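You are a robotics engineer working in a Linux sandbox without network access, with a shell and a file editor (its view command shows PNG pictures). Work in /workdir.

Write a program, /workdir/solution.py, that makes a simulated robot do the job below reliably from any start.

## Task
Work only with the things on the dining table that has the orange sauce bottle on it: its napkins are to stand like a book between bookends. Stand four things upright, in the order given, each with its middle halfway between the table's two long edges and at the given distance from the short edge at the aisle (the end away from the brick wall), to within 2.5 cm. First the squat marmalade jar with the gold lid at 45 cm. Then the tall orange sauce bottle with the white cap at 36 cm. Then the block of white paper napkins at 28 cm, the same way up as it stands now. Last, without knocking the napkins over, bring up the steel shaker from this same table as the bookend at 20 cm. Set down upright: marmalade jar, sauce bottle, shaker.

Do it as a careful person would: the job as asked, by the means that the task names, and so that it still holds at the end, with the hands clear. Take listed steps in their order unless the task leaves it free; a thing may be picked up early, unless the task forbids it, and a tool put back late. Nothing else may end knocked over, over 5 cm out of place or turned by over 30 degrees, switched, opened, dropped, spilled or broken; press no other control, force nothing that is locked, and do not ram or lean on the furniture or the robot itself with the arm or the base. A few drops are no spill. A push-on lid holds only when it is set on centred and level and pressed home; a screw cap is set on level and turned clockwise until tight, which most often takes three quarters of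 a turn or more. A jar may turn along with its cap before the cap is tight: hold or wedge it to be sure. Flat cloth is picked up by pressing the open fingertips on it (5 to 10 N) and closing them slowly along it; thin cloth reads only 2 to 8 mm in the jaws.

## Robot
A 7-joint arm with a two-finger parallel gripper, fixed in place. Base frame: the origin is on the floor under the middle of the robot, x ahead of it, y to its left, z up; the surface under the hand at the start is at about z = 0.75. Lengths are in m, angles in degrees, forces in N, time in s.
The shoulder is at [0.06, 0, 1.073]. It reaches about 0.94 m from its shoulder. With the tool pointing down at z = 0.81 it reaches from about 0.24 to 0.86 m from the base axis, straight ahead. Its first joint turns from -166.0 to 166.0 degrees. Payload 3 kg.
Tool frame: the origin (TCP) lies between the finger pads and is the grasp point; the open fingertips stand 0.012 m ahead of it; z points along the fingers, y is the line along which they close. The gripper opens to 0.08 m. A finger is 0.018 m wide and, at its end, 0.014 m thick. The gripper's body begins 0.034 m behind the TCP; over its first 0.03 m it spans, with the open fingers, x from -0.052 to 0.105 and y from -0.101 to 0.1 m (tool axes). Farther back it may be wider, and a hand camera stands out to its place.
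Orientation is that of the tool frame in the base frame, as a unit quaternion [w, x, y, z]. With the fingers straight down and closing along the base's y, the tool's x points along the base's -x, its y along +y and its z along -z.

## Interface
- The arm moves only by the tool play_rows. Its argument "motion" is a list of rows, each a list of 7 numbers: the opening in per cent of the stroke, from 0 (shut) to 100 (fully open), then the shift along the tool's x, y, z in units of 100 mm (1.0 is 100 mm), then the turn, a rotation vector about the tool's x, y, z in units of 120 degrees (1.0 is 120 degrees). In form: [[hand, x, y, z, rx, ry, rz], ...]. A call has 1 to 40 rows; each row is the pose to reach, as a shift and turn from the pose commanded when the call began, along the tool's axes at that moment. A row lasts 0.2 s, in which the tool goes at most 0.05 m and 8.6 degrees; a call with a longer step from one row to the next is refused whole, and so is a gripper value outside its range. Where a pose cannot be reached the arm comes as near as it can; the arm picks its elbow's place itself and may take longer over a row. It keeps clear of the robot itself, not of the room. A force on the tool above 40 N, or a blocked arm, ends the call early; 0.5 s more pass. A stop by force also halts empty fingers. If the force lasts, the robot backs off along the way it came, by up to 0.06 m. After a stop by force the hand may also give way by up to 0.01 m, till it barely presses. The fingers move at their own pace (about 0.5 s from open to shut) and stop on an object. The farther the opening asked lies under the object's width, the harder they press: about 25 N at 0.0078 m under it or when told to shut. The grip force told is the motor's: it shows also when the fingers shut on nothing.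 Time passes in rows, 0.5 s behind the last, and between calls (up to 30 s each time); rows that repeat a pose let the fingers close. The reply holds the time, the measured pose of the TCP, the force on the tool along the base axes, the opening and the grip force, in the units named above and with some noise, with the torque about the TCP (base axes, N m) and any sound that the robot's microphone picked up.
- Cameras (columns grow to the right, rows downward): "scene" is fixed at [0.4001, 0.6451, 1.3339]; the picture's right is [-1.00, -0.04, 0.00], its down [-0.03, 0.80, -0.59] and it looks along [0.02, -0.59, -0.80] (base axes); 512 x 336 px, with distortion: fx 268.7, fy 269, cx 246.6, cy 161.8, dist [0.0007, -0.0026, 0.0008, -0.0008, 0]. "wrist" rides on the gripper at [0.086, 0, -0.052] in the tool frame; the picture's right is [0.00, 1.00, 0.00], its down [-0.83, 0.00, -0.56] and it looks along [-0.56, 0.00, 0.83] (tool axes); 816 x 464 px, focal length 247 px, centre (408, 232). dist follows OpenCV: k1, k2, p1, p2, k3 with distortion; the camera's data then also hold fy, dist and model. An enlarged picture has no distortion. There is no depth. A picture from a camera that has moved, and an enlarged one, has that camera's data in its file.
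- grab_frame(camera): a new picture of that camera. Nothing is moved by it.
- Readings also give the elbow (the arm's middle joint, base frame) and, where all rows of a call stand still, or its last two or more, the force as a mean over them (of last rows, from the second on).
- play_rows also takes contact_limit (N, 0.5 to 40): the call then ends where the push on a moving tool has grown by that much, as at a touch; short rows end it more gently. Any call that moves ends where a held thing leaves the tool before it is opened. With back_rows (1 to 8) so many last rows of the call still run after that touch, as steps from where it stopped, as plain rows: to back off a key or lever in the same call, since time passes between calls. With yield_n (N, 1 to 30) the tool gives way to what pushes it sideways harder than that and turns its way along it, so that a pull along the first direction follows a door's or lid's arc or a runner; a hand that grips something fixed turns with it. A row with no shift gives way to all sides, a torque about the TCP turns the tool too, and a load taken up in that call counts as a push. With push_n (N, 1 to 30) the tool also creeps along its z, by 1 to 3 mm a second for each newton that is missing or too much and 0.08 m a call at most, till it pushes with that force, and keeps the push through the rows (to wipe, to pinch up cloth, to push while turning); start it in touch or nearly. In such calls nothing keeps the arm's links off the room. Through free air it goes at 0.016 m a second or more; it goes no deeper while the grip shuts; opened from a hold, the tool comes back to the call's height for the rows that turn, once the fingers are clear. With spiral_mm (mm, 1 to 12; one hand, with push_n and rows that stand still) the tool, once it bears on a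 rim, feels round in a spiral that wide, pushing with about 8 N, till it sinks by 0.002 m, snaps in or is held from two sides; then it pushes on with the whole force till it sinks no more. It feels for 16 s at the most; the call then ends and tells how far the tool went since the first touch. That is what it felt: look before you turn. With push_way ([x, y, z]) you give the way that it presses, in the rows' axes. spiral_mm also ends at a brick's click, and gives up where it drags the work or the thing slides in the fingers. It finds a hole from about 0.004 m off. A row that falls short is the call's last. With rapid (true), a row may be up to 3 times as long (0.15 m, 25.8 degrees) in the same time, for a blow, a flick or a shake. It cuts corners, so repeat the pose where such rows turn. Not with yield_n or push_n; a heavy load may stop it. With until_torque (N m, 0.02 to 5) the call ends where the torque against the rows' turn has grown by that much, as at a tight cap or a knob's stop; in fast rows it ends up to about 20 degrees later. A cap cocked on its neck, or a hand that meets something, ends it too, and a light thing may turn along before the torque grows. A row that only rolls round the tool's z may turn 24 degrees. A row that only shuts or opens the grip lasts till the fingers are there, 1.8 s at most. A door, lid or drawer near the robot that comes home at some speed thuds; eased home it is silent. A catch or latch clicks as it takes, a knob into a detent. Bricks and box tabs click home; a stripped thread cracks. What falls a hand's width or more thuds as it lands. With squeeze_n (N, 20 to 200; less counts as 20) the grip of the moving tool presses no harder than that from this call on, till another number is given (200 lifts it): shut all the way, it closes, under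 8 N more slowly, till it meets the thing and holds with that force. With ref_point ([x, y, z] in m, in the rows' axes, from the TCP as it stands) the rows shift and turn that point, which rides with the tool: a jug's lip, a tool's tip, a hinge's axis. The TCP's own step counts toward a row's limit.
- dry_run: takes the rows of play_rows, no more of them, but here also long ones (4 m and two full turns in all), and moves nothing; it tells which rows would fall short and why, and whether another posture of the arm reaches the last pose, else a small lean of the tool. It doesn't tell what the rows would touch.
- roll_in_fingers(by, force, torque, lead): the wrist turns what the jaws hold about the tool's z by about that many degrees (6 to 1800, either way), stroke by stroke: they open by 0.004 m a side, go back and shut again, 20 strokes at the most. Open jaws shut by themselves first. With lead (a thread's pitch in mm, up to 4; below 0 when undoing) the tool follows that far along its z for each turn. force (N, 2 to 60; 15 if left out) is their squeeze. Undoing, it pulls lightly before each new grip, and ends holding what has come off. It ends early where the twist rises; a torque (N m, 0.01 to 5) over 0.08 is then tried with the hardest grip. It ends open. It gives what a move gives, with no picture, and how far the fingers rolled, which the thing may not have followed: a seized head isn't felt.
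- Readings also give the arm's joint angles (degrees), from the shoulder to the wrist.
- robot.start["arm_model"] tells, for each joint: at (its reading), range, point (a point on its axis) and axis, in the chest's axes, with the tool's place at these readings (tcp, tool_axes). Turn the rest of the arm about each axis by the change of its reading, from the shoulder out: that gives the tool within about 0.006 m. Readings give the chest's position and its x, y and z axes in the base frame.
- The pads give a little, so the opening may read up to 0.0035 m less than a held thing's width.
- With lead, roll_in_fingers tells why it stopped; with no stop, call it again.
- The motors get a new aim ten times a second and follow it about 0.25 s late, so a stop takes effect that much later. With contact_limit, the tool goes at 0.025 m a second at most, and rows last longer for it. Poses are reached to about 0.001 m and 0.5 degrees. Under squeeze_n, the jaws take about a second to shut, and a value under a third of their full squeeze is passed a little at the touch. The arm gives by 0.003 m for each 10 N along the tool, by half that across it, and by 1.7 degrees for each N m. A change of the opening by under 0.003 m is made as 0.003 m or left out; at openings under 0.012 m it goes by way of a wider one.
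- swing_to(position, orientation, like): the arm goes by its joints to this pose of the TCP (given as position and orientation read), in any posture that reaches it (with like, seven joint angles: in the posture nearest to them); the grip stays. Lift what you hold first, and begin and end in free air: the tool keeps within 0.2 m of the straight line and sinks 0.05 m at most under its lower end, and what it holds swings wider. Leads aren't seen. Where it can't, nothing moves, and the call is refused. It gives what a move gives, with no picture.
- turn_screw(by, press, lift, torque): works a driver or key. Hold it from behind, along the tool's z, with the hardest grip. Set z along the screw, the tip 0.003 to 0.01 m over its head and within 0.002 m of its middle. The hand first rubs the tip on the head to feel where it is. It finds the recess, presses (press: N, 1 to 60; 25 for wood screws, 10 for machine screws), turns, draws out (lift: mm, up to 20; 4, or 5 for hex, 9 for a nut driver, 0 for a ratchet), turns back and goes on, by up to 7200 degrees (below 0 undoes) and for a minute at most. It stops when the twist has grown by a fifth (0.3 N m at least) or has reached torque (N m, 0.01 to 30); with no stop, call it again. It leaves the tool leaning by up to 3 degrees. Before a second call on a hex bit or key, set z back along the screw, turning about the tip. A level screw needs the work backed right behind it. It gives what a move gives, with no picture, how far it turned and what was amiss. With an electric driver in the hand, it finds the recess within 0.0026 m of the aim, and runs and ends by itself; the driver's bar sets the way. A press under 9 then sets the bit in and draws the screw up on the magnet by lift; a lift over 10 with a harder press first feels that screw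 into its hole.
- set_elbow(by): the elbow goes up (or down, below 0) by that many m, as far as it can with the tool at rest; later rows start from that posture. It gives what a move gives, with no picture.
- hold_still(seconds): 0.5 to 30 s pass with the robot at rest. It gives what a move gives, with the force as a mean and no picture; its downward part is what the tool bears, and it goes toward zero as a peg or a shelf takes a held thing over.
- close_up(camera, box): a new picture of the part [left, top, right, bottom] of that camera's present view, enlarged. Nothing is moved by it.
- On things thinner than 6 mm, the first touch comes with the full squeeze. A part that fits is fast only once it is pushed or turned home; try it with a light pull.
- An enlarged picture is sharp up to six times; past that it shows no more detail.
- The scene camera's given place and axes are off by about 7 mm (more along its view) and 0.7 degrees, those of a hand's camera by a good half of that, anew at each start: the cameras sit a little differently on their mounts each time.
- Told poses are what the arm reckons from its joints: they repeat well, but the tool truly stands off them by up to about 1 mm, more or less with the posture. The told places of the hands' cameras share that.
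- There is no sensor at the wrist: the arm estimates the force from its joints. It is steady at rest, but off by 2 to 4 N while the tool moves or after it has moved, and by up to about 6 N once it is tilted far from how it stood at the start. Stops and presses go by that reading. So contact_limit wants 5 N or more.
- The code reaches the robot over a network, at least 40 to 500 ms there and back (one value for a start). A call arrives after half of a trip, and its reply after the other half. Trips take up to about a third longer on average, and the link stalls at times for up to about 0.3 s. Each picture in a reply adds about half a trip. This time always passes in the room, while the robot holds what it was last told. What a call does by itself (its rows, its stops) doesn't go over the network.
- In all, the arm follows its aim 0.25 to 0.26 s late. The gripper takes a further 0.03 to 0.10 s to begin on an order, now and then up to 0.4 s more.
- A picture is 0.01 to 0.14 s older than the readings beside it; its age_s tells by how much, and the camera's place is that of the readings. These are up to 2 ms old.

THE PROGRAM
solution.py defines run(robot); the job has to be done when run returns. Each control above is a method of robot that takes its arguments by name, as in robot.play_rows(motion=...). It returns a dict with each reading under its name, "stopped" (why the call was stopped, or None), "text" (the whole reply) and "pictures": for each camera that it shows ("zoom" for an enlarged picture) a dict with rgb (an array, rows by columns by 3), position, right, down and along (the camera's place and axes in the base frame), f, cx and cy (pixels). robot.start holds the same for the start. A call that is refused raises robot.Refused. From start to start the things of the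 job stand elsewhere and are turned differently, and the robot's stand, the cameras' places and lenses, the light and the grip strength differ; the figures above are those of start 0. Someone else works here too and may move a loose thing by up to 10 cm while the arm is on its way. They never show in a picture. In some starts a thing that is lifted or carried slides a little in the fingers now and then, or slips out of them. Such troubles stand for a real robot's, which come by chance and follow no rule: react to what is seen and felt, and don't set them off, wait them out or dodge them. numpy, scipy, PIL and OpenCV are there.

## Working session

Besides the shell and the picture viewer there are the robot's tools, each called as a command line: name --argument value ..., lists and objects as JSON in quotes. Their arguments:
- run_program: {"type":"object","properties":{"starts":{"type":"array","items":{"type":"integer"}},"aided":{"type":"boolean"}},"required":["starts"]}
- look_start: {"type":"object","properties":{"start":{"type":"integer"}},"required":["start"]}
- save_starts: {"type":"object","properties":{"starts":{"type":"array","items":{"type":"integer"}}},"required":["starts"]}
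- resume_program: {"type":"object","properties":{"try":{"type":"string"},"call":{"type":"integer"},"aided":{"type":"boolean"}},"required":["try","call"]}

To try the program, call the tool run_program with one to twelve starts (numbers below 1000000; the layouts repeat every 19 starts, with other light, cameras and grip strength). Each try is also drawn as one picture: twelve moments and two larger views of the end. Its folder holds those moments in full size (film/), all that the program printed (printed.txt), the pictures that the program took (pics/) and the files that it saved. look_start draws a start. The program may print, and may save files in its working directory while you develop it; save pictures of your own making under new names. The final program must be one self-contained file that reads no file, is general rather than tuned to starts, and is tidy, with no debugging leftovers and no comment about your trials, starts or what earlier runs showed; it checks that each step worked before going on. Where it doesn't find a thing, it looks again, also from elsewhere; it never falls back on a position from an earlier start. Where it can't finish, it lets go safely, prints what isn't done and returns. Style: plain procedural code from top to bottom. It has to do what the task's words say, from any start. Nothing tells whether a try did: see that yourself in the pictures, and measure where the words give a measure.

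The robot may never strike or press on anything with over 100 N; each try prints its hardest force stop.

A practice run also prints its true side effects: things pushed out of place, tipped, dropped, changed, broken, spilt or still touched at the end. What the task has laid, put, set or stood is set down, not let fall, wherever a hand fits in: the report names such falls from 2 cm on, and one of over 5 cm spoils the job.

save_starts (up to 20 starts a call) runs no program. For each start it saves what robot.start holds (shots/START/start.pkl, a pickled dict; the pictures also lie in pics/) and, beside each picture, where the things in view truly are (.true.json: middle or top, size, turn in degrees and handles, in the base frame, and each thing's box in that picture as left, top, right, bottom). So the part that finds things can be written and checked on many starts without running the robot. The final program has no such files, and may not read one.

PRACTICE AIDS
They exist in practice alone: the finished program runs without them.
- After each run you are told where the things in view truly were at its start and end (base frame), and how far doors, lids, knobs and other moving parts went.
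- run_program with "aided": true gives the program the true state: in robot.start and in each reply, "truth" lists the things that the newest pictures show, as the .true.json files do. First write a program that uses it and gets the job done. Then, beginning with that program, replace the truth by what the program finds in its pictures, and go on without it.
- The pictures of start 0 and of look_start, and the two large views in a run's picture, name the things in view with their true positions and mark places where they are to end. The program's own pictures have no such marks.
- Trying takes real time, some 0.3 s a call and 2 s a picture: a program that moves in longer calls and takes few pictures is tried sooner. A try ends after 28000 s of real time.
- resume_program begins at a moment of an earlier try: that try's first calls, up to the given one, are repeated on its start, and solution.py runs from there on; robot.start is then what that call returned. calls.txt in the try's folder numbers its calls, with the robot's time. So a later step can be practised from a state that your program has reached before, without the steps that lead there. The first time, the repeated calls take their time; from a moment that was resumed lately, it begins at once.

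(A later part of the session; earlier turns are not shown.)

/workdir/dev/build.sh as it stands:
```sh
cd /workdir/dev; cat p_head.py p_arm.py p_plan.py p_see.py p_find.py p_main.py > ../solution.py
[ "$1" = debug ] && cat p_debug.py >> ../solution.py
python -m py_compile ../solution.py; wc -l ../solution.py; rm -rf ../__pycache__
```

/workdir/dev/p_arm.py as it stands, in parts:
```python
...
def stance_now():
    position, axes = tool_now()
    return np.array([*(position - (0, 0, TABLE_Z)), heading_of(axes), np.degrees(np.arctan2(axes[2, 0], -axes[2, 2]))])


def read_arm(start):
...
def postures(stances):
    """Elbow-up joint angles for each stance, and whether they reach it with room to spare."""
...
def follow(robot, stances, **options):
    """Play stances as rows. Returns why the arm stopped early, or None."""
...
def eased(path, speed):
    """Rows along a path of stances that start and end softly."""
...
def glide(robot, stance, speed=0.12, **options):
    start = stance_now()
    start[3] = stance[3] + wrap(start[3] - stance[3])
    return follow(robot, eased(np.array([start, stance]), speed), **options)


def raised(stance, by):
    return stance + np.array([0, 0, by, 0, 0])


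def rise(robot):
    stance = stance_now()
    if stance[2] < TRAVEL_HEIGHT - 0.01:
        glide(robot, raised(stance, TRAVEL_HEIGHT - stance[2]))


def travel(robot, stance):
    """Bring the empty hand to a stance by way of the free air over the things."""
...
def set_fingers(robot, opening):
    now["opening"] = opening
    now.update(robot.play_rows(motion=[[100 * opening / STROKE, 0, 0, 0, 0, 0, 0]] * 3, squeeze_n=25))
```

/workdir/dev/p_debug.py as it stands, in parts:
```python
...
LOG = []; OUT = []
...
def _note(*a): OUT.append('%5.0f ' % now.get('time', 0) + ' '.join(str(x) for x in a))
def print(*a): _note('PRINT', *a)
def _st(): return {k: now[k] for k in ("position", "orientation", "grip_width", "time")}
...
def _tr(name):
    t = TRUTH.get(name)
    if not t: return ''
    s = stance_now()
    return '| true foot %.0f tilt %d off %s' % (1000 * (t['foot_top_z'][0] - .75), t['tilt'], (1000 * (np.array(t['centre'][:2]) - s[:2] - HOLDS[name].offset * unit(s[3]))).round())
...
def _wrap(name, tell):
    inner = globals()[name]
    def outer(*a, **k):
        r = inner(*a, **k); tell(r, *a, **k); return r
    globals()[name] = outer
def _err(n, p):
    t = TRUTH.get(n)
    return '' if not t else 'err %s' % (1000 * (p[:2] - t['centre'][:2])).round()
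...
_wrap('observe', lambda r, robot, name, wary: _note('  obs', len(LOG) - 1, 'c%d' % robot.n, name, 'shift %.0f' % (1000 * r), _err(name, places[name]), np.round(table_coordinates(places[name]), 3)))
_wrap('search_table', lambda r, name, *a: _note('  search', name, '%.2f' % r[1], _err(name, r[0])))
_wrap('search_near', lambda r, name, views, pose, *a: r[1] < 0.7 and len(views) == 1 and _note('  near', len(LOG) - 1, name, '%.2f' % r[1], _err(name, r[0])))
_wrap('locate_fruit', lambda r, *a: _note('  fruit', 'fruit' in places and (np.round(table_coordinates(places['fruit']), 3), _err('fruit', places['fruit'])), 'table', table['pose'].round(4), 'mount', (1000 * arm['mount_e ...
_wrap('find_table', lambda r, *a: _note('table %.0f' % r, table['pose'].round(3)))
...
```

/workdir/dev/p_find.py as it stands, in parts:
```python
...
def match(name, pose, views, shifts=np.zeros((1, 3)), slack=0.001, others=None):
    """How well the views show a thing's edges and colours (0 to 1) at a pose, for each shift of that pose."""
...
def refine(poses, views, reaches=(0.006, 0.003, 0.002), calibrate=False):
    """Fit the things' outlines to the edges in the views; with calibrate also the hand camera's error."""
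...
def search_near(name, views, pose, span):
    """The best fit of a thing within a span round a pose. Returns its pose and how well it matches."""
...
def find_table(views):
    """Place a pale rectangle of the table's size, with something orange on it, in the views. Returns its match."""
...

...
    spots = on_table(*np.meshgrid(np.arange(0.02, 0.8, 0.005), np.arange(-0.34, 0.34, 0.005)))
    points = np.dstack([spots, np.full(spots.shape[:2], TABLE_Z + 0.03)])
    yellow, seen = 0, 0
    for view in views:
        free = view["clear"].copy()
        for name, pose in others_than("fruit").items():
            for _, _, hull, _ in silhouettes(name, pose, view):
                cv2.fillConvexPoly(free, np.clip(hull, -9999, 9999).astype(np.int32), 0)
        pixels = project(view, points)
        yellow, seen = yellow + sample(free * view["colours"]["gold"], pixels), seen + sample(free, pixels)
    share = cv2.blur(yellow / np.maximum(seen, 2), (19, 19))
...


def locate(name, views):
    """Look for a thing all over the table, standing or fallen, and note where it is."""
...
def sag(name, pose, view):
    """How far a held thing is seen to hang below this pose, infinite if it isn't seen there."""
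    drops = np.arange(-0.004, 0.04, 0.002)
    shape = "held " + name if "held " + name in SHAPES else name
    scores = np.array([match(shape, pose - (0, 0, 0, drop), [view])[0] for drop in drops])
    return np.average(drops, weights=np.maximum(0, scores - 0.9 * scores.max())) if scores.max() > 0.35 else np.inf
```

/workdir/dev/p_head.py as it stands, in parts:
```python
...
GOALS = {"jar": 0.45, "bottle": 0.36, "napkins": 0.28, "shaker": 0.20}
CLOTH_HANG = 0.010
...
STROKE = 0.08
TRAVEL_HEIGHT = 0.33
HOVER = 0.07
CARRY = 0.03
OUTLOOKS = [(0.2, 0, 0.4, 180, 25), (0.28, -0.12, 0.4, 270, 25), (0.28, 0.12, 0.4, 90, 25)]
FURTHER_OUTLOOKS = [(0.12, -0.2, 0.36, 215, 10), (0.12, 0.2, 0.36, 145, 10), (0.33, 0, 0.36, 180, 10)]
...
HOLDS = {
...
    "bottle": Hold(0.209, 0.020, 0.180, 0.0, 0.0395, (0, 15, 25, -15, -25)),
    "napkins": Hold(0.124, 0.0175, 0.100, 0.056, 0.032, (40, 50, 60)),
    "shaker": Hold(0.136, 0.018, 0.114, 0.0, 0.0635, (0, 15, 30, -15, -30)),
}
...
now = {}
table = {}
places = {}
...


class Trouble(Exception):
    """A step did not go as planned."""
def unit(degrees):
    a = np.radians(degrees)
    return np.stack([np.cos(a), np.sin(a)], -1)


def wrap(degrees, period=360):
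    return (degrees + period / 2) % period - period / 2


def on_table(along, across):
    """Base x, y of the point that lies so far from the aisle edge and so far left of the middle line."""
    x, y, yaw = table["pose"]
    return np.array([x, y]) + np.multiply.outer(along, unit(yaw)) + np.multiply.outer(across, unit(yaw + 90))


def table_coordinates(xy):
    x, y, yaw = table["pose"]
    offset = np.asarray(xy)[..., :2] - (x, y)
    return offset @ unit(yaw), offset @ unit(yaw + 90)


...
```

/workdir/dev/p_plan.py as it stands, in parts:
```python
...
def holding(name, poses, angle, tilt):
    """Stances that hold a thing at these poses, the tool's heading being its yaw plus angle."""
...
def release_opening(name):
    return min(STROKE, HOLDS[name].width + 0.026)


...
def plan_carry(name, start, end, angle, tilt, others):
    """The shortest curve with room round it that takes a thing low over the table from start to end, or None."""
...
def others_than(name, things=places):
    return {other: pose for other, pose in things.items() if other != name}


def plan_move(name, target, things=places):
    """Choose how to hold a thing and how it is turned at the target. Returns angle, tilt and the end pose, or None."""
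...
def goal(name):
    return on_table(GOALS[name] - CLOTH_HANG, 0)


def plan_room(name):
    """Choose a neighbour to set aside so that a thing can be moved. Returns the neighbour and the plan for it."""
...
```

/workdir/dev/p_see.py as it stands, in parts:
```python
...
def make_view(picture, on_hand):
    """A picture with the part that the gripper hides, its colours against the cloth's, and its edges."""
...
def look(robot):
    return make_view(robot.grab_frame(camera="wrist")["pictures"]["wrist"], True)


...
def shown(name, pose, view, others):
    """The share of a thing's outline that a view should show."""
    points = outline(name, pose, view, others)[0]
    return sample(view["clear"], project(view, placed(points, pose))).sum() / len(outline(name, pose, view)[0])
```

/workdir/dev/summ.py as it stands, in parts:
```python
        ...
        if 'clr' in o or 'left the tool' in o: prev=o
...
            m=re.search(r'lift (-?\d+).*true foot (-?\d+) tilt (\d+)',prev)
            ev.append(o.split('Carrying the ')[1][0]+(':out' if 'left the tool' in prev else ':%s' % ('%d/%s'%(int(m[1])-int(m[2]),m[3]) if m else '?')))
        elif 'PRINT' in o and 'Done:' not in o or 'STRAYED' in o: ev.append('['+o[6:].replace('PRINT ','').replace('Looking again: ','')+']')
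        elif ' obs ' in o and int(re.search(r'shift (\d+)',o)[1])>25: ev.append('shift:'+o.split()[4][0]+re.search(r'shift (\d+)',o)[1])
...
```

```bash
cd /workdir; sed -i 's/(0, 15, 30, 40, -15, -30)/(0, 15, 30, 40, 50, -15, -30)/' dev/p_head.py
python - <<'EOF'
s=open('/workdir/dev/p_head.py').read()
s=s.replace('''places = {}
''','''places = {}
stood = set()
''').replace("from scipy.optimize import least_squares\n","")
open('/workdir/dev/p_head.py','w').write(s)
EOF
cat > dev/p_main.py <<'EOF'


# ---------------------------------------------------------------- the job

def look_from(robot, outlooks):
    """Pictures from those outlooks (along, across, height, heading, tilt over the table) that the arm reaches."""
    views = []
    for along, across, height, heading, tilt in outlooks:
        stance = np.array([*on_table(along, across), height, table["pose"][2] + heading, tilt])
        if postures(stance)[1][0]:
            travel(robot, stance)
            views.append(look(robot))
    if not views:
        raise Trouble("the table is out of reach")
    return views


def survey(robot):
    """Find all the things anew; the first time, also fit the table and the hand camera's error."""
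    views = look_from(robot, OUTLOOKS)
    if "measured" not in table:
        table["pose"] = refine({"table": table["pose"]}, views, (0.03, 0.015, 0.008))["table"]
    places.clear()
    missing = [name for name in GOALS if not locate(name, views)]
    if missing:
        more = look_from(robot, FURTHER_OUTLOOKS)
        missing = [name for name in missing if not any(locate(name, some) for some in (views + more, more, views))]
        views += more
    if missing:
        raise Trouble(f"the {missing[0]} cannot be found")
    if "measured" not in table:
        places.update(refine(places, views, (0.005, 0.003, 0.003, 0.002), calibrate=True))
        table.update(pose=refine({"table": table["pose"]}, views, (0.008, 0.008))["table"], measured=True)
    locate_fruit(views)


def first_survey(robot):
    """Find the table with the sauce bottle and the things on it, looking round farther as long as that fails."""
    views = [make_view(picture, camera == "wrist") for camera, picture in robot.start["pictures"].items()]
    x, y, _, heading, _ = stance_now()
    for turn in (0, 90, -90, 180):
        try:
            table.clear()
            travel(robot, np.array([x, y, 0.42, heading + turn, 15]))
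            views.append(look(robot))
            find_table(views)
            survey(robot)
            return
        except Trouble as trouble:
            print(f"Looking again: {trouble}.")
    raise Trouble("the table with the four things on it cannot be found")


def strayed(name, view):
    """The other things that a view should show but doesn't."""
    return [other for other in GOALS if other != name and other in places
            and shown(other, places[other], view, others_than(other)) > 0.55
            and match(other, places[other], [view], slack=0.002, others=others_than(other))[0] < 0.45]


def observe(robot, name, wary):
    """Correct a thing's place by a look from where the hand is. Returns how far off it was."""
    view = look(robot)
    pose, score = search_near(name, [view], places[name], 0.09)
    shift = np.linalg.norm((pose - places[name]) * (1, 1, 0.001))
    if score < (0.4 if shift < 0.005 else 0.65):
        raise Trouble(f"the {name} is not where it was")
    places[name] = pose
    if wary and strayed(name, view):
        raise Trouble(f"the {strayed(name, view)[0]} is not where it was")
    return shift


def grips(name):
    return now["grip_force"] > 5 and abs(now["grip_width"] - HOLDS[name].width) < 0.003


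def in_jaws(name, angle, level):
    """The pose, with its lift, of a thing that was gripped with the TCP at this level and has not slid."""
    x, y, height, heading, _ = stance_now()
    return np.array([*((x, y) + HOLDS[name].offset * unit(heading)), heading - angle, height - level])


def carry(robot, name, angle, path, wary):
    """Lift the gripped thing and take it along the path in short legs. Returns whether it arrived firm in the jaws."""
    level = path[0, 2]
    usual = np.clip(sag(name, in_jaws(name, angle, level), look(robot)), -0.004, 0.008)
    stopped = glide(robot, raised(path[0], CARRY), 0.025)
    rows = eased(raised(path, CARRY), 0.025)
    for leg in np.array_split(rows, len(rows) // 6 + 1):
        if stopped or not grips(name):
            return False
        view = look(robot)
        places[name] = in_jaws(name, angle, level)
        if sag(name, places[name], view) > usual + 0.011 or wary and strayed(name, view):
            return False
        stopped = follow(robot, leg, contact_limit=7)
    return not stopped and grips(name)


def set_down(robot, name, angle, level):
    """Lower the held thing till it stands. Returns whether it stayed in the jaws that long."""
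    for limit in (6, 9):
        if not grips(name):
            return False
        stance = stance_now()
        glide(robot, raised(stance, level - 0.004 - stance[2]), 0.012, contact_limit=limit)
        pose = in_jaws(name, angle, level)
        if pose[3] < 0.004 or pose[3] - sag(name, pose, look(robot)) < 0.006:
            break
    return grips(name)


def let_go(robot, opening=STROKE):
    """Open the fingers where they are and draw them up, clear of what they held."""
    if now["opening"] < STROKE:
        if now["grip_force"] < 5:
            glide(robot, raised(stance_now(), 0.02), 0.05)
        set_fingers(robot, opening)
    glide(robot, raised(stance_now(), HOVER), 0.06)
    set_fingers(robot, STROKE)


def move(robot, name, plan, wary):
    """Take a thing to where the plan ends. Returns early, with its place up to date, if that has to be planned anew."""
    angle, tilt, end = plan
    travel(robot, holding(name, places[name], angle, tilt)[0])
    if observe(robot, name, wary) > 0.01:
        return
    if glide(robot, raised(holding(name, places[name], angle, tilt)[0], HOVER)):
        raise Trouble(f"the hand met something over the {name}")
    if observe(robot, name, wary) > 0.01:
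        return
    path = plan_carry(name, places[name], end, angle, tilt, others_than(name))
    if path is None:
        return
    now["opening"] = release_opening(name)
    glide(robot, raised(path[0], HOVER))
    if glide(robot, path[0], 0.025, contact_limit=7):
        raise Trouble(f"the fingers met something on their way round the {name}")
    if match(name, places[name], [look(robot)], slack=0.002)[0] < 0.45:
        raise Trouble(f"the {name} is not between the fingers")
    set_fingers(robot, HOLDS[name].width - 0.005)
    if not grips(name):
        raise Trouble(f"the jaws missed the {name}")
    stood.discard(name)
    if not carry(robot, name, angle, path, wary):
        print(f"Carrying the {name} is broken off.")
    gently = set_down(robot, name, angle, path[0, 2])
    places[name] = in_jaws(name, angle, path[0, 2])[:3]
    let_go(robot, release_opening(name))
    observe(robot, name, wary)
    if gently and off_goal(name) < 0.007:
        stood.add(name)


def off_goal(name):
    """How far a thing is from its goal, each degree that the napkins stand askew counting as a millimetre."""
    askew = 0.001 * wrap(places[name][2] - table["pose"][2] - 90, 180) * (name == "napkins")
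    return np.linalg.norm([*(places[name][:2] - goal(name)), askew])


def done(name):
    return name in stood and name in places and off_goal(name) < 0.013


def arrange(robot):
    """Bring the first thing that is not yet in place there, over and over, till a fresh survey finds all in place."""
    made_way_for, troubles, stale = {}, 0, False
    for _ in range(50):
        try:
            if stale:
                survey(robot)
            waiting = [name for name in GOALS if not done(name) and (name not in made_way_for or done(made_way_for[name]))]
            if stale and not waiting:
                return
            stale = not waiting
            if waiting:
                name = waiting[0]
                if name not in places:
                    raise Trouble(f"the {name} has fallen over")
                plan = plan_move(name, goal(name))
                if plan is None:
                    neighbour, plan = plan_room(name)
                    made_way_for[neighbour], name = name, neighbour
                move(robot, name, plan, troubles < 4)
        except Trouble as trouble:
            troubles, stale = troubles + 1, True
            if troubles > 8:
                raise
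            print(f"Looking again: {trouble}.")
            let_go(robot, min(STROKE, now["grip_width"] + 0.026))
    raise Trouble("too many attempts")


def run(robot):
    read_arm(robot.start)
    try:
        first_survey(robot)
        arrange(robot)
    except (Trouble, robot.Refused) as trouble:
        print(f"Giving up: {trouble}.")
        let_go(robot, min(STROKE, now["grip_width"] + 0.026))
    rise(robot)
    for name in GOALS:
        if done(name):
            along, across = table_coordinates(places[name])
            print(f"Done: {name} at {100 * (along + CLOTH_HANG):.1f} cm, {100 * abs(across):.1f} cm off the middle line.")
        else:
            print(f"Not done: {name} at {100 * GOALS[name]:.0f} cm.")
EOF
python - <<'EOF'
s=open('/workdir/dev/p_find.py').read()
s=s.replace('''def find_fruit(views):
    """The place of the box of yellow fruit, which has to be kept clear of, or None."""''','''def locate_fruit(views):
    """Note where the box of yellow fruit is, so as to keep clear of it."""''')
s=s.replace('''    return np.array([*spots.reshape(-1, 2)[share.argmax()], 0]) if share.max() > 0.15 else None''','''    if share.max() > 0.15:
        places["fruit"] = np.array([*spots.reshape(-1, 2)[share.argmax()], 0])''')
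open('/workdir/dev/p_find.py','w').write(s)
s=open('/workdir/dev/p_debug.py').read()
a=s.index("_wrap('clearance'"); b=s.index("_wrap('observe'")
s=s[:a]+'''_wrap('sag', lambda r, name, pose, view: _note('   clr', len(LOG) - 1, name, 'sag %.0f lift %.0f w %.1f g %.0f' % (1000 * r, 1000 * pose[3], 1000 * now['grip_width'], now['grip_force']), now['contact_force'], _tr(name)))
_wrap('strayed', lambda r, name, view: r and _note('  STRAYED', len(LOG) - 1, r))
'''+s[b:]
s=s.replace("""_wrap('find_fruit', lambda r, *a: _note('  fruit', None if r is None else (np.round(table_coordinates(r), 3), _err('fruit', r)),""","""_wrap('locate_fruit', lambda r, *a: _note('  fruit', 'fruit' in places and (np.round(table_coordinates(places['fruit']), 3), _err('fruit', places['fruit'])),""")
open('/workdir/dev/p_debug.py','w').write(s)
s=open('/workdir/dev/summ.py').read()
s=s.replace("if 'not firm' in o:","if 'broken off' in o:").replace("o.split('The ')[1][0]","o.split('Carrying the ')[1][0]").replace("'stand' not in o or 'Not done' in o","'Done:' not in o or 'STRAYED' in o").replace("o.split('PRINT ')[1]","o[6:].replace('PRINT ','')")
open('/workdir/dev/summ.py','w').write(s)
EOF
sh dev/build.sh debug
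```

```text
983 ../solution.py
```

```bash
cd /workdir; python - <<'EOF'
s=open('dev/p_main.py').read()
s=s.replace('''        if sag(name, places[name], view) > usual + 0.011 or wary and strayed(name, view):
            return False
''','''        if sag(name, places[name], view) > usual + 0.011:
            return False
        check_others(name, view, wary)
''')
s=s.replace('''    if not carry(robot, name, angle, path, wary):
        print(f"Carrying the {name} is broken off.")
    gently = set_down(robot, name, angle, path[0, 2])
''','''    try:
        if not carry(robot, name, angle, path, wary):
            print(f"Carrying the {name} is broken off.")
    finally:
        gently = set_down(robot, name, angle, path[0, 2])
''')
a=s.index('def strayed'); b=s.index('def observe')
s=s[:a]+'''def check_others(name, view, wary):
    """Make sure that the other things are in their places, as far as this view shows them."""
    for other in GOALS:
        if wary and other != name and other in places and shown(other, places[other], view, others_than(other)) > 0.55:
            if match(other, places[other], [view], slack=0.002, others=others_than(other))[0] < 0.45:
                raise Trouble(f"the {other} is not where it was")


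'''+s[b:]
s=s.replace('''    if wary and strayed(name, view):
        raise Trouble(f"the {strayed(name, view)[0]} is not where it was")
''','''    check_others(name, view, wary)
''')
s=s.replace('''    glide(robot, raised(stance_now(), HOVER), 0.06)
    set_fingers(robot, STROKE)
''','''    if stance_now()[2] < TRAVEL_HEIGHT - 0.01:
        glide(robot, raised(stance_now(), HOVER), 0.06)
    set_fingers(robot, STROKE)
''')
s=s.replace('''def let_go(robot, opening=STROKE):''','''def let_go(robot):''').replace('''        set_fingers(robot, opening)
''','''        set_fingers(robot, min(STROKE, now["grip_width"] + 0.028))
''').replace('let_go(robot, release_opening(name))','let_go(robot)').replace('let_go(robot, min(STROKE, now["grip_width"] + 0.026))','let_go(robot)').replace('now["grip_width"] + 0.028','now["grip_width"] + 0.026')
open('dev/p_main.py','w').write(s)
s=open('dev/p_debug.py').read()
s=s.replace("_wrap('strayed', lambda r, name, view: r and _note('  STRAYED', len(LOG) - 1, r))\n","")
s=s.replace("def print(*a): _note('PRINT', *a)","def print(*a): _note('PRINT', *a, '#%d' % (len(LOG) - 1))")
open('dev/p_debug.py','w').write(s)
EOF
sh dev/build.sh debug
```

```text
986 ../solution.py
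```

run_program --starts '[21,25,34,36,37,38,39,40,41,42,43,44]' --aided true

```text
start 21: the program ran to its end; ended at 250 s after 145 calls; force stops 0; side effects: none; picture: runs/009_start21/film.png
truly, at the start (base frame, m): orange marmalade jar middle [0.603, 0.394, 0.801], turned 48.0 degrees; second dining table top [0.806, 0.636, 0.75], turned 45.0 degrees; burger sauce bottle middle [0.634, 0.197, 0.848], turned 135.0 degrees; paper napkins middle [0.486, 0.521, 0.812], turned 135.0 degrees; oregano shaker middle [0.283, 0.453, 0.815], turned 45.0 degrees; burger sauce bottle flip lid middle [0.635, 0.198, 0.95], turned to -0.0 degrees (shut 0.0, open 150.0); lid middle [0.603, 0.394, 0.849], turned 48.0 degrees
truly, at the end (base frame, m): orange marmalade jar middle [0.689, 0.514, 0.801], turned 78.0 degrees; second dining table top [0.806, 0.636, 0.75], turned 45.0 degrees; burger sauce bottle middle [0.625, 0.45, 0.848], turned 134.0 degrees; paper napkins middle [0.57, 0.392, 0.812], turned 135.0 degrees; oregano shaker middle [0.512, 0.338, 0.815], turned 45.0 degrees; burger sauce bottle flip lid middle [0.625, 0.45, 0.95], turned to -0.0 degrees (shut 0.0, open 150.0); lid middle [0.689, 0.514, 0.849], turned 78.0 degrees; fruit box middle [0.552, 0.721, 0.78], turned 45.0 degrees
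truly, parts that move: burger sauce bottle flip lid turns from 0 (shut) to 150 (open) degrees: -0 at the start, -0 to -0 on the way, -0 at the end

start 25: the program ran to its end; ended at 333 s after 209 calls; force stops 0; side effects: none; picture: runs/009_start25/film.png
truly, at the start (base frame, m): orange marmalade jar middle [0.623, 0.337, 0.801], turned 22.0 degrees; second dining table top [0.7, 0.672, 0.75], turned 45.0 degrees; burger sauce bottle middle [0.372, 0.256, 0.848], turned 135.0 degrees; paper napkins middle [0.435, 0.374, 0.812], turned 135.0 degrees; oregano shaker middle [0.177, 0.488, 0.815], turned 45.0 degrees; burger sauce bottle flip lid middle [0.372, 0.256, 0.95], turned to -0.0 degrees (shut 0.0, open 150.0); fruit box middle [0.446, 0.757, 0.78], turned 45.0 degrees
truly, at the end (base frame, m): orange marmalade jar middle [0.58, 0.552, 0.801], turned 20.0 degrees; second dining table top [0.7, 0.672, 0.75], turned 45.0 degrees; burger sauce bottle middle [0.518, 0.49, 0.848], turned 137.0 degrees; paper napkins middle [0.46, 0.432, 0.812], turned 135.0 degrees; oregano shaker middle [0.404, 0.376, 0.815], turned 51.0 degrees; burger sauce bottle flip lid middle [0.519, 0.49, 0.95], turned to -0.0 degrees (shut 0.0, open 150.0); lid middle [0.58, 0.552, 0.849], turned 20.0 degrees; fruit box middle [0.446, 0.757, 0.78], turned 45.0 degrees
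truly, parts that move: burger sauce bottle flip lid turns from 0 (shut) to 150 (open) degrees: -0 at the start, -0 to -0 on the way, -0 at the end

start 34: the program ran to its end; ended at 327 s after 182 calls; force stops 0; side effects: none; picture: runs/009_start34/film.png
truly, at the start (base frame, m): orange marmalade jar middle [0.646, 0.446, 0.801], turned -33.0 degrees; second dining table top [0.771, 0.601, 0.75], turned 45.0 degrees; burger sauce bottle middle [0.417, 0.236, 0.848], turned 135.0 degrees; paper napkins middle [0.421, 0.37, 0.812], turned 135.0 degrees; oregano shaker middle [0.247, 0.417, 0.815], turned 45.0 degrees; burger sauce bottle flip lid middle [0.417, 0.236, 0.95], turned to -0.0 degrees (shut 0.0, open 150.0)
truly, at the end (base frame, m): orange marmalade jar middle [0.659, 0.489, 0.801], turned -29.0 degrees; second dining table top [0.771, 0.601, 0.75], turned 45.0 degrees; burger sauce bottle middle [0.596, 0.427, 0.848], turned 139.0 degrees; paper napkins middle [0.537, 0.369, 0.812], turned 135.0 degrees; oregano shaker middle [0.481, 0.315, 0.815], turned 54.0 degrees; burger sauce bottle flip lid middle [0.596, 0.427, 0.95], turned to -0.0 degrees (shut 0.0, open 150.0); lid middle [0.659, 0.489, 0.849], turned -29.0 degrees; fruit box middle [0.516, 0.686, 0.78], turned 45.0 degrees
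truly, parts that move: burger sauce bottle flip lid turns from 0 (shut) to 150 (open) degrees: -0 at the start, -0 to -0 on the way, -0 at the end

start 36: the program ran to its end; ended at 246 s after 143 calls; force stops 0; side effects: none; picture: runs/009_start36/film.png
truly, at the start (base frame, m): orange marmalade jar middle [0.751, 0.433, 0.801], turned 122.0 degrees; second dining table top [0.771, 0.672, 0.75], turned 45.0 degrees; burger sauce bottle middle [0.481, 0.273, 0.848], turned 135.0 degrees; paper napkins middle [0.423, 0.457, 0.812], turned 135.0 degrees; oregano shaker middle [0.247, 0.488, 0.815], turned 45.0 degrees; burger sauce bottle flip lid middle [0.481, 0.273, 0.95], turned to -0.0 degrees (shut 0.0, open 150.0)
truly, at the end (base frame, m): orange marmalade jar middle [0.652, 0.551, 0.801], turned 121.0 degrees; second dining table top [0.771, 0.672, 0.75], turned 45.0 degrees; burger sauce bottle middle [0.589, 0.489, 0.848], turned 134.0 degrees; paper napkins middle [0.533, 0.429, 0.812], turned 135.0 degrees; oregano shaker middle [0.476, 0.375, 0.815], turned 45.0 degrees; burger sauce bottle flip lid middle [0.589, 0.489, 0.95], turned to -0.0 degrees (shut 0.0, open 150.0); lid middle [0.652, 0.551, 0.849], turned 121.0 degrees; fruit box middle [0.516, 0.757, 0.78], turned 45.0 degrees
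truly, parts that move: burger sauce bottle flip lid turns from 0 (shut) to 150 (open) degrees: -0 at the start, -0 to -0 on the way, -0 at the end

start 37: the program ran to its end; ended at 329 s after 187 calls; force stops 0; side effects: none; picture: runs/009_start37/film.png
truly, at the start (base frame, m): orange marmalade jar middle [0.55, 0.204, 0.801], turned -69.0 degrees; second dining table top [0.736, 0.566, 0.75], turned 45.0 degrees; burger sauce bottle middle [0.479, 0.117, 0.848], turned 135.0 degrees; paper napkins middle [0.352, 0.353, 0.812], turned 135.0 degrees; oregano shaker middle [0.212, 0.382, 0.815], turned 45.0 degrees; burger sauce bottle flip lid middle [0.479, 0.117, 0.95], turned to -0.0 degrees (shut 0.0, open 150.0); lid middle [0.55, 0.204, 0.849], turned -69.0 degrees; fruit box middle [0.481, 0.65, 0.78], turned 45.0 degrees
truly, at the end (base frame, m): orange marmalade jar middle [0.619, 0.443, 0.801], turned -71.0 degrees; second dining table top [0.736, 0.566, 0.75], turned 45.0 degrees; burger sauce bottle middle [0.555, 0.379, 0.848], turned 134.0 degrees; paper napkins middle [0.498, 0.325, 0.812], turned 134.0 degrees; oregano shaker middle [0.443, 0.267, 0.815], turned 45.0 degrees; burger sauce bottle flip lid middle [0.555, 0.379, 0.95], turned to -0.0 degrees (shut 0.0, open 150.0); lid middle [0.619, 0.443, 0.849], turned -71.0 degrees; fruit box middle [0.481, 0.65, 0.78], turned 45.0 degrees
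truly, parts that move: burger sauce bottle flip lid turns from 0 (shut) to 150 (open) degrees: -0 at the start, -0 to -0 on the way, -0 at the end

start 38: the program ran to its end; ended at 235 s after 141 calls; force stops 0; side effects: none; picture: runs/009_start38/film.png
truly, at the start (base frame, m): orange marmalade jar middle [0.744, 0.317, 0.801], turned 17.0 degrees; second dining table top [0.806, 0.636, 0.75], turned 45.0 degrees; burger sauce bottle middle [0.506, 0.315, 0.848], turned 135.0 degrees; paper napkins middle [0.472, 0.479, 0.812], turned 135.0 degrees; oregano shaker middle [0.283, 0.452, 0.815], turned 45.0 degrees
truly, at the end (base frame, m): orange marmalade jar middle [0.688, 0.517, 0.801], turned 17.0 degrees; second dining table top [0.806, 0.636, 0.75], turned 45.0 degrees; burger sauce bottle middle [0.622, 0.451, 0.848], turned 132.0 degrees; paper napkins middle [0.568, 0.395, 0.812], turned 134.0 degrees; oregano shaker middle [0.511, 0.339, 0.815], turned 45.0 degrees; burger sauce bottle flip lid middle [0.623, 0.451, 0.95], turned to -0.0 degrees (shut 0.0, open 150.0); lid middle [0.688, 0.517, 0.849], turned 17.0 degrees; fruit box middle [0.552, 0.721, 0.78], turned 45.0 degrees
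truly, parts that move: burger sauce bottle flip lid turns from 0 (shut) to 150 (open) degrees: -0 at the start, -0 to -0 on the way, -0 at the end

start 39: the program ran to its end; ended at 275 s after 149 calls; force stops 0; side effects: none; picture: runs/009_start39/film.png
truly, at the start (base frame, m): orange marmalade jar middle [0.693, 0.334, 0.801], turned -159.0 degrees; second dining table top [0.735, 0.636, 0.75], turned 45.0 degrees; burger sauce bottle middle [0.625, 0.239, 0.848], turned 135.0 degrees; paper napkins middle [0.368, 0.552, 0.812], turned 135.0 degrees; oregano shaker middle [0.212, 0.453, 0.815], turned 45.0 degrees; burger sauce bottle flip lid middle [0.625, 0.239, 0.95], turned to -0.0 degrees (shut 0.0, open 150.0); lid middle [0.693, 0.334, 0.849], turned -159.0 degrees
truly, at the end (base frame, m): orange marmalade jar middle [0.617, 0.514, 0.801], turned -160.0 degrees; second dining table top [0.735, 0.636, 0.75], turned 45.0 degrees; burger sauce bottle middle [0.556, 0.451, 0.848], turned 133.0 degrees; paper napkins middle [0.498, 0.395, 0.812], turned 135.0 degrees; oregano shaker middle [0.441, 0.338, 0.815], turned 40.0 degrees; burger sauce bottle flip lid middle [0.556, 0.452, 0.95], turned to -0.0 degrees (shut 0.0, open 150.0); lid middle [0.617, 0.514, 0.849], turned -160.0 degrees; fruit box middle [0.481, 0.721, 0.78], turned 45.0 degrees
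truly, parts that move: burger sauce bottle flip lid turns from 0 (shut) to 150 (open) degrees: -0 at the start, -0 to -0 on the way, -0 at the end

start 40: the program ran to its end; ended at 240 s after 145 calls; force stops 0; side effects: none; picture: runs/009_start40/film.png
truly, at the start (base frame, m): orange marmalade jar middle [0.603, 0.394, 0.801], turned 48.0 degrees; second dining table top [0.806, 0.636, 0.75], turned 45.0 degrees; burger sauce bottle middle [0.634, 0.197, 0.848], turned 135.0 degrees; paper napkins middle [0.486, 0.521, 0.812], turned 135.0 degrees; oregano shaker middle [0.283, 0.452, 0.815], turned 45.0 degrees; burger sauce bottle flip lid middle [0.635, 0.197, 0.95], turned to -0.0 degrees (shut 0.0, open 150.0); lid middle [0.603, 0.394, 0.849], turned 48.0 degrees
truly, at the end (base frame, m): orange marmalade jar middle [0.689, 0.514, 0.801], turned 79.0 degrees; second dining table top [0.806, 0.636, 0.75], turned 45.0 degrees; burger sauce bottle middle [0.624, 0.451, 0.848], turned 133.0 degrees; paper napkins middle [0.568, 0.393, 0.812], turned 135.0 degrees; oregano shaker middle [0.511, 0.337, 0.815], turned 45.0 degrees; burger sauce bottle flip lid middle [0.625, 0.451, 0.95], turned to -0.0 degrees (shut 0.0, open 150.0); lid middle [0.689, 0.514, 0.849], turned 79.0 degrees; fruit box middle [0.552, 0.721, 0.78], turned 45.0 degrees
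truly, parts that move: burger sauce bottle flip lid turns from 0 (shut) to 150 (open) degrees: -0 at the start, -0 to -0 on the way, -0 at the end

start 41: the program ran to its end; ended at 264 s after 138 calls; force stops 0; side effects: none; picture: runs/009_start41/film.png
truly, at the start (base frame, m): orange marmalade jar middle [0.574, 0.441, 0.801], turned 114.0 degrees; second dining table top [0.736, 0.636, 0.75], turned 45.0 degrees; burger sauce bottle middle [0.501, 0.173, 0.848], turned 135.0 degrees; paper napkins middle [0.424, 0.435, 0.812], turned 135.0 degrees; oregano shaker middle [0.212, 0.453, 0.815], turned 45.0 degrees; burger sauce bottle flip lid middle [0.502, 0.173, 0.95], turned to -0.0 degrees (shut 0.0, open 150.0); lid middle [0.574, 0.441, 0.849], turned 114.0 degrees
truly, at the end (base frame, m): orange marmalade jar middle [0.613, 0.517, 0.801], turned 115.0 degrees; second dining table top [0.736, 0.636, 0.75], turned 45.0 degrees; burger sauce bottle middle [0.55, 0.453, 0.848], turned 134.0 degrees; paper napkins middle [0.497, 0.397, 0.812], turned 135.0 degrees; oregano shaker middle [0.438, 0.34, 0.815], turned 29.0 degrees; burger sauce bottle flip lid middle [0.55, 0.453, 0.95], turned to -0.0 degrees (shut 0.0, open 150.0); lid middle [0.613, 0.517, 0.849], turned 115.0 degrees; fruit box middle [0.481, 0.721, 0.78], turned 45.0 degrees
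truly, parts that move: burger sauce bottle flip lid turns from 0 (shut) to 150 (open) degrees: -0 at the start, -0 to -0 on the way, -0 at the end

start 42: the program ran to its end; ended at 406 s after 201 calls; force stops 0; side effects: none; picture: runs/009_start42/film.png
truly, at the start (base frame, m): orange marmalade jar middle [0.648, 0.393, 0.801], turned -45.0 degrees; second dining table top [0.771, 0.601, 0.75], turned 45.0 degrees; burger sauce bottle middle [0.482, 0.283, 0.848], turned 135.0 degrees; paper napkins middle [0.425, 0.426, 0.812], turned 135.0 degrees; oregano shaker middle [0.248, 0.417, 0.815], turned 45.0 degrees; burger sauce bottle flip lid middle [0.482, 0.284, 0.95], turned to -0.0 degrees (shut 0.0, open 150.0)
truly, at the end (base frame, m): orange marmalade jar middle [0.643, 0.487, 0.801], turned -43.0 degrees; second dining table top [0.771, 0.601, 0.75], turned 45.0 degrees; burger sauce bottle middle [0.581, 0.422, 0.848], turned 131.0 degrees; paper napkins middle [0.519, 0.367, 0.812], turned 135.0 degrees; oregano shaker middle [0.469, 0.308, 0.815], turned 45.0 degrees; burger sauce bottle flip lid middle [0.582, 0.422, 0.95], turned to -0.0 degrees (shut 0.0, open 150.0); lid middle [0.643, 0.487, 0.849], turned -43.0 degrees; fruit box middle [0.516, 0.686, 0.78], turned 45.0 degrees
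truly, parts that move: burger sauce bottle flip lid turns from 0 (shut) to 150 (open) degrees: -0 at the start, -0 to -0 on the way, -0 at the end

start 43: the program ran to its end; ended at 307 s after 143 calls; force stops 0; side effects: none; picture: runs/009_start43/film.png
truly, at the start (base frame, m): orange marmalade jar middle [0.704, -0.169, 0.801], turned -13.0 degrees; second dining table top [1.02, -0.12, 0.75], turned 0.0 degrees; burger sauce bottle middle [0.561, -0.306, 0.848], turned 90.0 degrees; paper napkins middle [0.699, 0.017, 0.812], turned 90.0 degrees; oregano shaker middle [0.52, 0.12, 0.815], turned 0.0 degrees; burger sauce bottle flip lid middle [0.561, -0.306, 0.95], turned to -0.0 degrees (shut 0.0, open 150.0)
truly, at the end (base frame, m): orange marmalade jar middle [0.847, -0.115, 0.801], turned -13.0 degrees; second dining table top [1.02, -0.12, 0.75], turned 0.0 degrees; burger sauce bottle middle [0.76, -0.118, 0.848], turned 90.0 degrees; paper napkins middle [0.678, -0.116, 0.812], turned 89.0 degrees; oregano shaker middle [0.601, -0.116, 0.815], turned 0.0 degrees; burger sauce bottle flip lid middle [0.76, -0.118, 0.95], turned to -0.0 degrees (shut 0.0, open 150.0); lid middle [0.847, -0.115, 0.849], turned -13.0 degrees; fruit box middle [0.9, 0.12, 0.78], turned 0.0 degrees
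truly, parts that move: burger sauce bottle flip lid turns from 0 (shut) to 150 (open) degrees: -0 at the start, -0 to -0 on the way, -0 at the end

start 44: the program ran to its end; ended at 275 s after 155 calls; force stops 0; side effects: none; picture: runs/009_start44/film.png
truly, at the start (base frame, m): orange marmalade jar middle [0.623, 0.337, 0.801], turned 22.0 degrees; second dining table top [0.7, 0.672, 0.75], turned 45.0 degrees; burger sauce bottle middle [0.372, 0.256, 0.848], turned 135.0 degrees; paper napkins middle [0.435, 0.374, 0.812], turned 135.0 degrees; oregano shaker middle [0.177, 0.488, 0.815], turned 45.0 degrees; burger sauce bottle flip lid middle [0.372, 0.256, 0.95], turned to -0.0 degrees (shut 0.0, open 150.0); lid middle [0.623, 0.337, 0.849], turned 22.0 degrees
truly, at the end (base frame, m): orange marmalade jar middle [0.581, 0.549, 0.801], turned 24.0 degrees; second dining table top [0.7, 0.672, 0.75], turned 45.0 degrees; burger sauce bottle middle [0.52, 0.487, 0.848], turned 132.0 degrees; paper napkins middle [0.462, 0.43, 0.812], turned 135.0 degrees; oregano shaker middle [0.407, 0.373, 0.815], turned 45.0 degrees; burger sauce bottle flip lid middle [0.52, 0.487, 0.95], turned to -0.0 degrees (shut 0.0, open 150.0); lid middle [0.581, 0.549, 0.849], turned 24.0 degrees; fruit box middle [0.446, 0.757, 0.78], turned 45.0 degrees
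truly, parts that move: burger sauce bottle flip lid turns from 0 (shut) to 150 (open) degrees: -0 at the start, -0 to -0 on the way, -0 at the end
```

```bash
cd /workdir; python dev/summ.py 009
```

```text
21 L2 j +8 -4 t0/0 b +7 -4 t0/1 n +7 -6 t0/1 s +8 -3 t0/1  T250 M4 
25 L6 j +7 -0 t0/0 b+10 -0 t0/1 n +7 -0 t0/2 s +8 -0 t0/1  T333 M7 j:20/0 n:30/2 s:out
34 L15 j+19 -0 t0/1 b+20 +1 t0/0 n+17 +1 t0/0 s+20 +3 t0/1  T327 M8 j:-1/0 shift:s73 s:out
36 L17 j +7 -1 t0/1 b +9 -1 t0/0 n +6 -4 t0/0 s +8 -1 t0/1  T246 M4 
37 L18 j +7 -4 t0/0 b +7 -4 t0/1 n +8 -2 t0/1 s +8 -4 t0/0  T328 M6 j:out n:30/0
38 L0 j +9 -1 t0/1 b +6 -1 t0/0 n +8 -2 t0/0 s +8 -1 t0/1  T234 M4 
39 L1 j +7 -3 t0/1 b+10 -4 t0/0 n +9 -3 t0/1 s +8 -3 t0/1  T275 M4 
40 L2 j +8 -4 t0/1 b +7 -2 t0/1 n +6 -4 t0/0 s +7 -3 t0/0  T240 M4 
41 L3 j +6 +3 t0/0 b +6 +2 t0/1 n +9 -0 t0/0 s +7 +1 t0/0  T263 M5 shift:s88
42 L4 j +6+10 t0/1 b +6 +8 t0/1 n +3+13 t0/1 s +6 +6 t0/1  T406 M9 [the napkins is not where it was. #6] [the napkins is not where it was. #11] [the napkins is not where it was. #16] [the napkins is not where it was. #21]
43 L5 j +4 +5 t0/1 b +7 +2 t0/0 n +5 +4 t0/0 s +8 +4 t0/1  T306 M4 
44 L6 j +6 -3 t0/1 b +9 -4 t0/0 n +7 -3 t0/0 s +8 -4 t0/0  T275 M4 
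```

```bash
cd /workdir && ls && ls dev && wc -l dev/*.py && cat dev/p_head.py
```

```text
dev
pics
runs
shots
solution.py
start0
build.sh
data.py
exp1.py
exp2.py
kin.py
lib0.py
p_aided.py
p_arm.py
p_debug.py
p_find.py
p_head.py
p_main.py
p_plan.py
p_see.py
sc_a.png
sc_b.png
summ.py
v.png
v2.png
wr_a.png
wr_b.png
   29 dev/data.py
   24 dev/exp1.py
   22 dev/exp2.py
   41 dev/kin.py
   40 dev/lib0.py
   64 dev/p_aided.py
  127 dev/p_arm.py
   58 dev/p_debug.py
  196 dev/p_find.py
   76 dev/p_head.py
  214 dev/p_main.py
  161 dev/p_plan.py
  154 dev/p_see.py
   25 dev/summ.py
 1231 total
"""Stand jar, sauce bottle, napkins and shaker in a row on the table's middle line."""
from collections import namedtuple

import cv2
import numpy as np
from scipy.spatial.transform import Rotation

TABLE_Z, TABLE_LENGTH, TABLE_WIDTH = 0.75, 1.21, 0.695
GOALS = {"jar": 0.45, "bottle": 0.36, "napkins": 0.28, "shaker": 0.20}
CLOTH_HANG = 0.010
ROUND = ("jar", "shaker")
STROKE = 0.08
TRAVEL_HEIGHT = 0.33
HOVER = 0.07
CARRY = 0.03
OUTLOOKS = [(0.2, 0, 0.4, 180, 25), (0.28, -0.12, 0.4, 270, 25), (0.28, 0.12, 0.4, 90, 25)]
FURTHER_OUTLOOKS = [(0.12, -0.2, 0.36, 215, 10), (0.12, 0.2, 0.36, 145, 10), (0.33, 0, 0.36, 180, 10)]

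# The room that a thing takes, as upright prisms: half length, half width, corner radius, top.
PRISMS = {
    "jar": [(0.036, 0.036, 0.036, 0.090), (0.031, 0.031, 0.031, 0.106)],
    "bottle": [(0.041, 0.027, 0.022, 0.135), (0.033, 0.024, 0.022, 0.160), (0.024, 0.024, 0.024, 0.210)],
    "napkins": [(0.0735, 0.0185, 0.0, 0.124)],
    "shaker": [(0.037, 0.037, 0.037, 0.060), (0.033, 0.033, 0.033, 0.134)],
    "fallen jar": [(0.055, 0.036, 0.0, 0.072)],
    "fallen bottle": [(0.111, 0.042, 0.0, 0.054)],
    "fallen shaker": [(0.071, 0.037, 0.0, 0.074)],
    "fruit": [(0.075, 0.075, 0.075, 0.065)],
}
# How a thing is held: its top, how far its rim reaches from the TCP towards the hand, the lowest
# height for the TCP, the TCP's offset from its middle, its width in the jaws, the tool's tilts.
Hold = namedtuple("Hold", "top rim lowest offset width tilts")
HOLDS = {
    "jar": Hold(0.106, 0.031, 0.097, 0.0, 0.0605, (0, 15, 30, 40, 50, -15, -30)),
    "bottle": Hold(0.209, 0.020, 0.180, 0.0, 0.0395, (0, 15, 25, -15, -25)),
    "napkins": Hold(0.124, 0.0175, 0.100, 0.056, 0.032, (40, 50, 60)),
    "shaker": Hold(0.136, 0.018, 0.114, 0.0, 0.0635, (0, 15, 30, -15, -30)),
}

arm = {"mount_error": np.zeros(6)}
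now = {}
table = {}
places = {}
stood = set()


class Trouble(Exception):
    """A step did not go as planned."""


def unit(degrees):
    a = np.radians(degrees)
    return np.stack([np.cos(a), np.sin(a)], -1)


def wrap(degrees, period=360):
    return (degrees + period / 2) % period - period / 2


def on_table(along, across):
    """Base x, y of the point that lies so far from the aisle edge and so far left of the middle line."""
    x, y, yaw = table["pose"]
    return np.array([x, y]) + np.multiply.outer(along, unit(yaw)) + np.multiply.outer(across, unit(yaw + 90))


def table_coordinates(xy):
    x, y, yaw = table["pose"]
    offset = np.asarray(xy)[..., :2] - (x, y)
    return offset @ unit(yaw), offset @ unit(yaw + 90)


def inside_table(xy):
    """How far a point lies within the table's nearest edge."""
    along, across = table_coordinates(xy)
    return np.minimum(np.minimum(along, TABLE_LENGTH - along), TABLE_WIDTH / 2 - np.abs(across))
```

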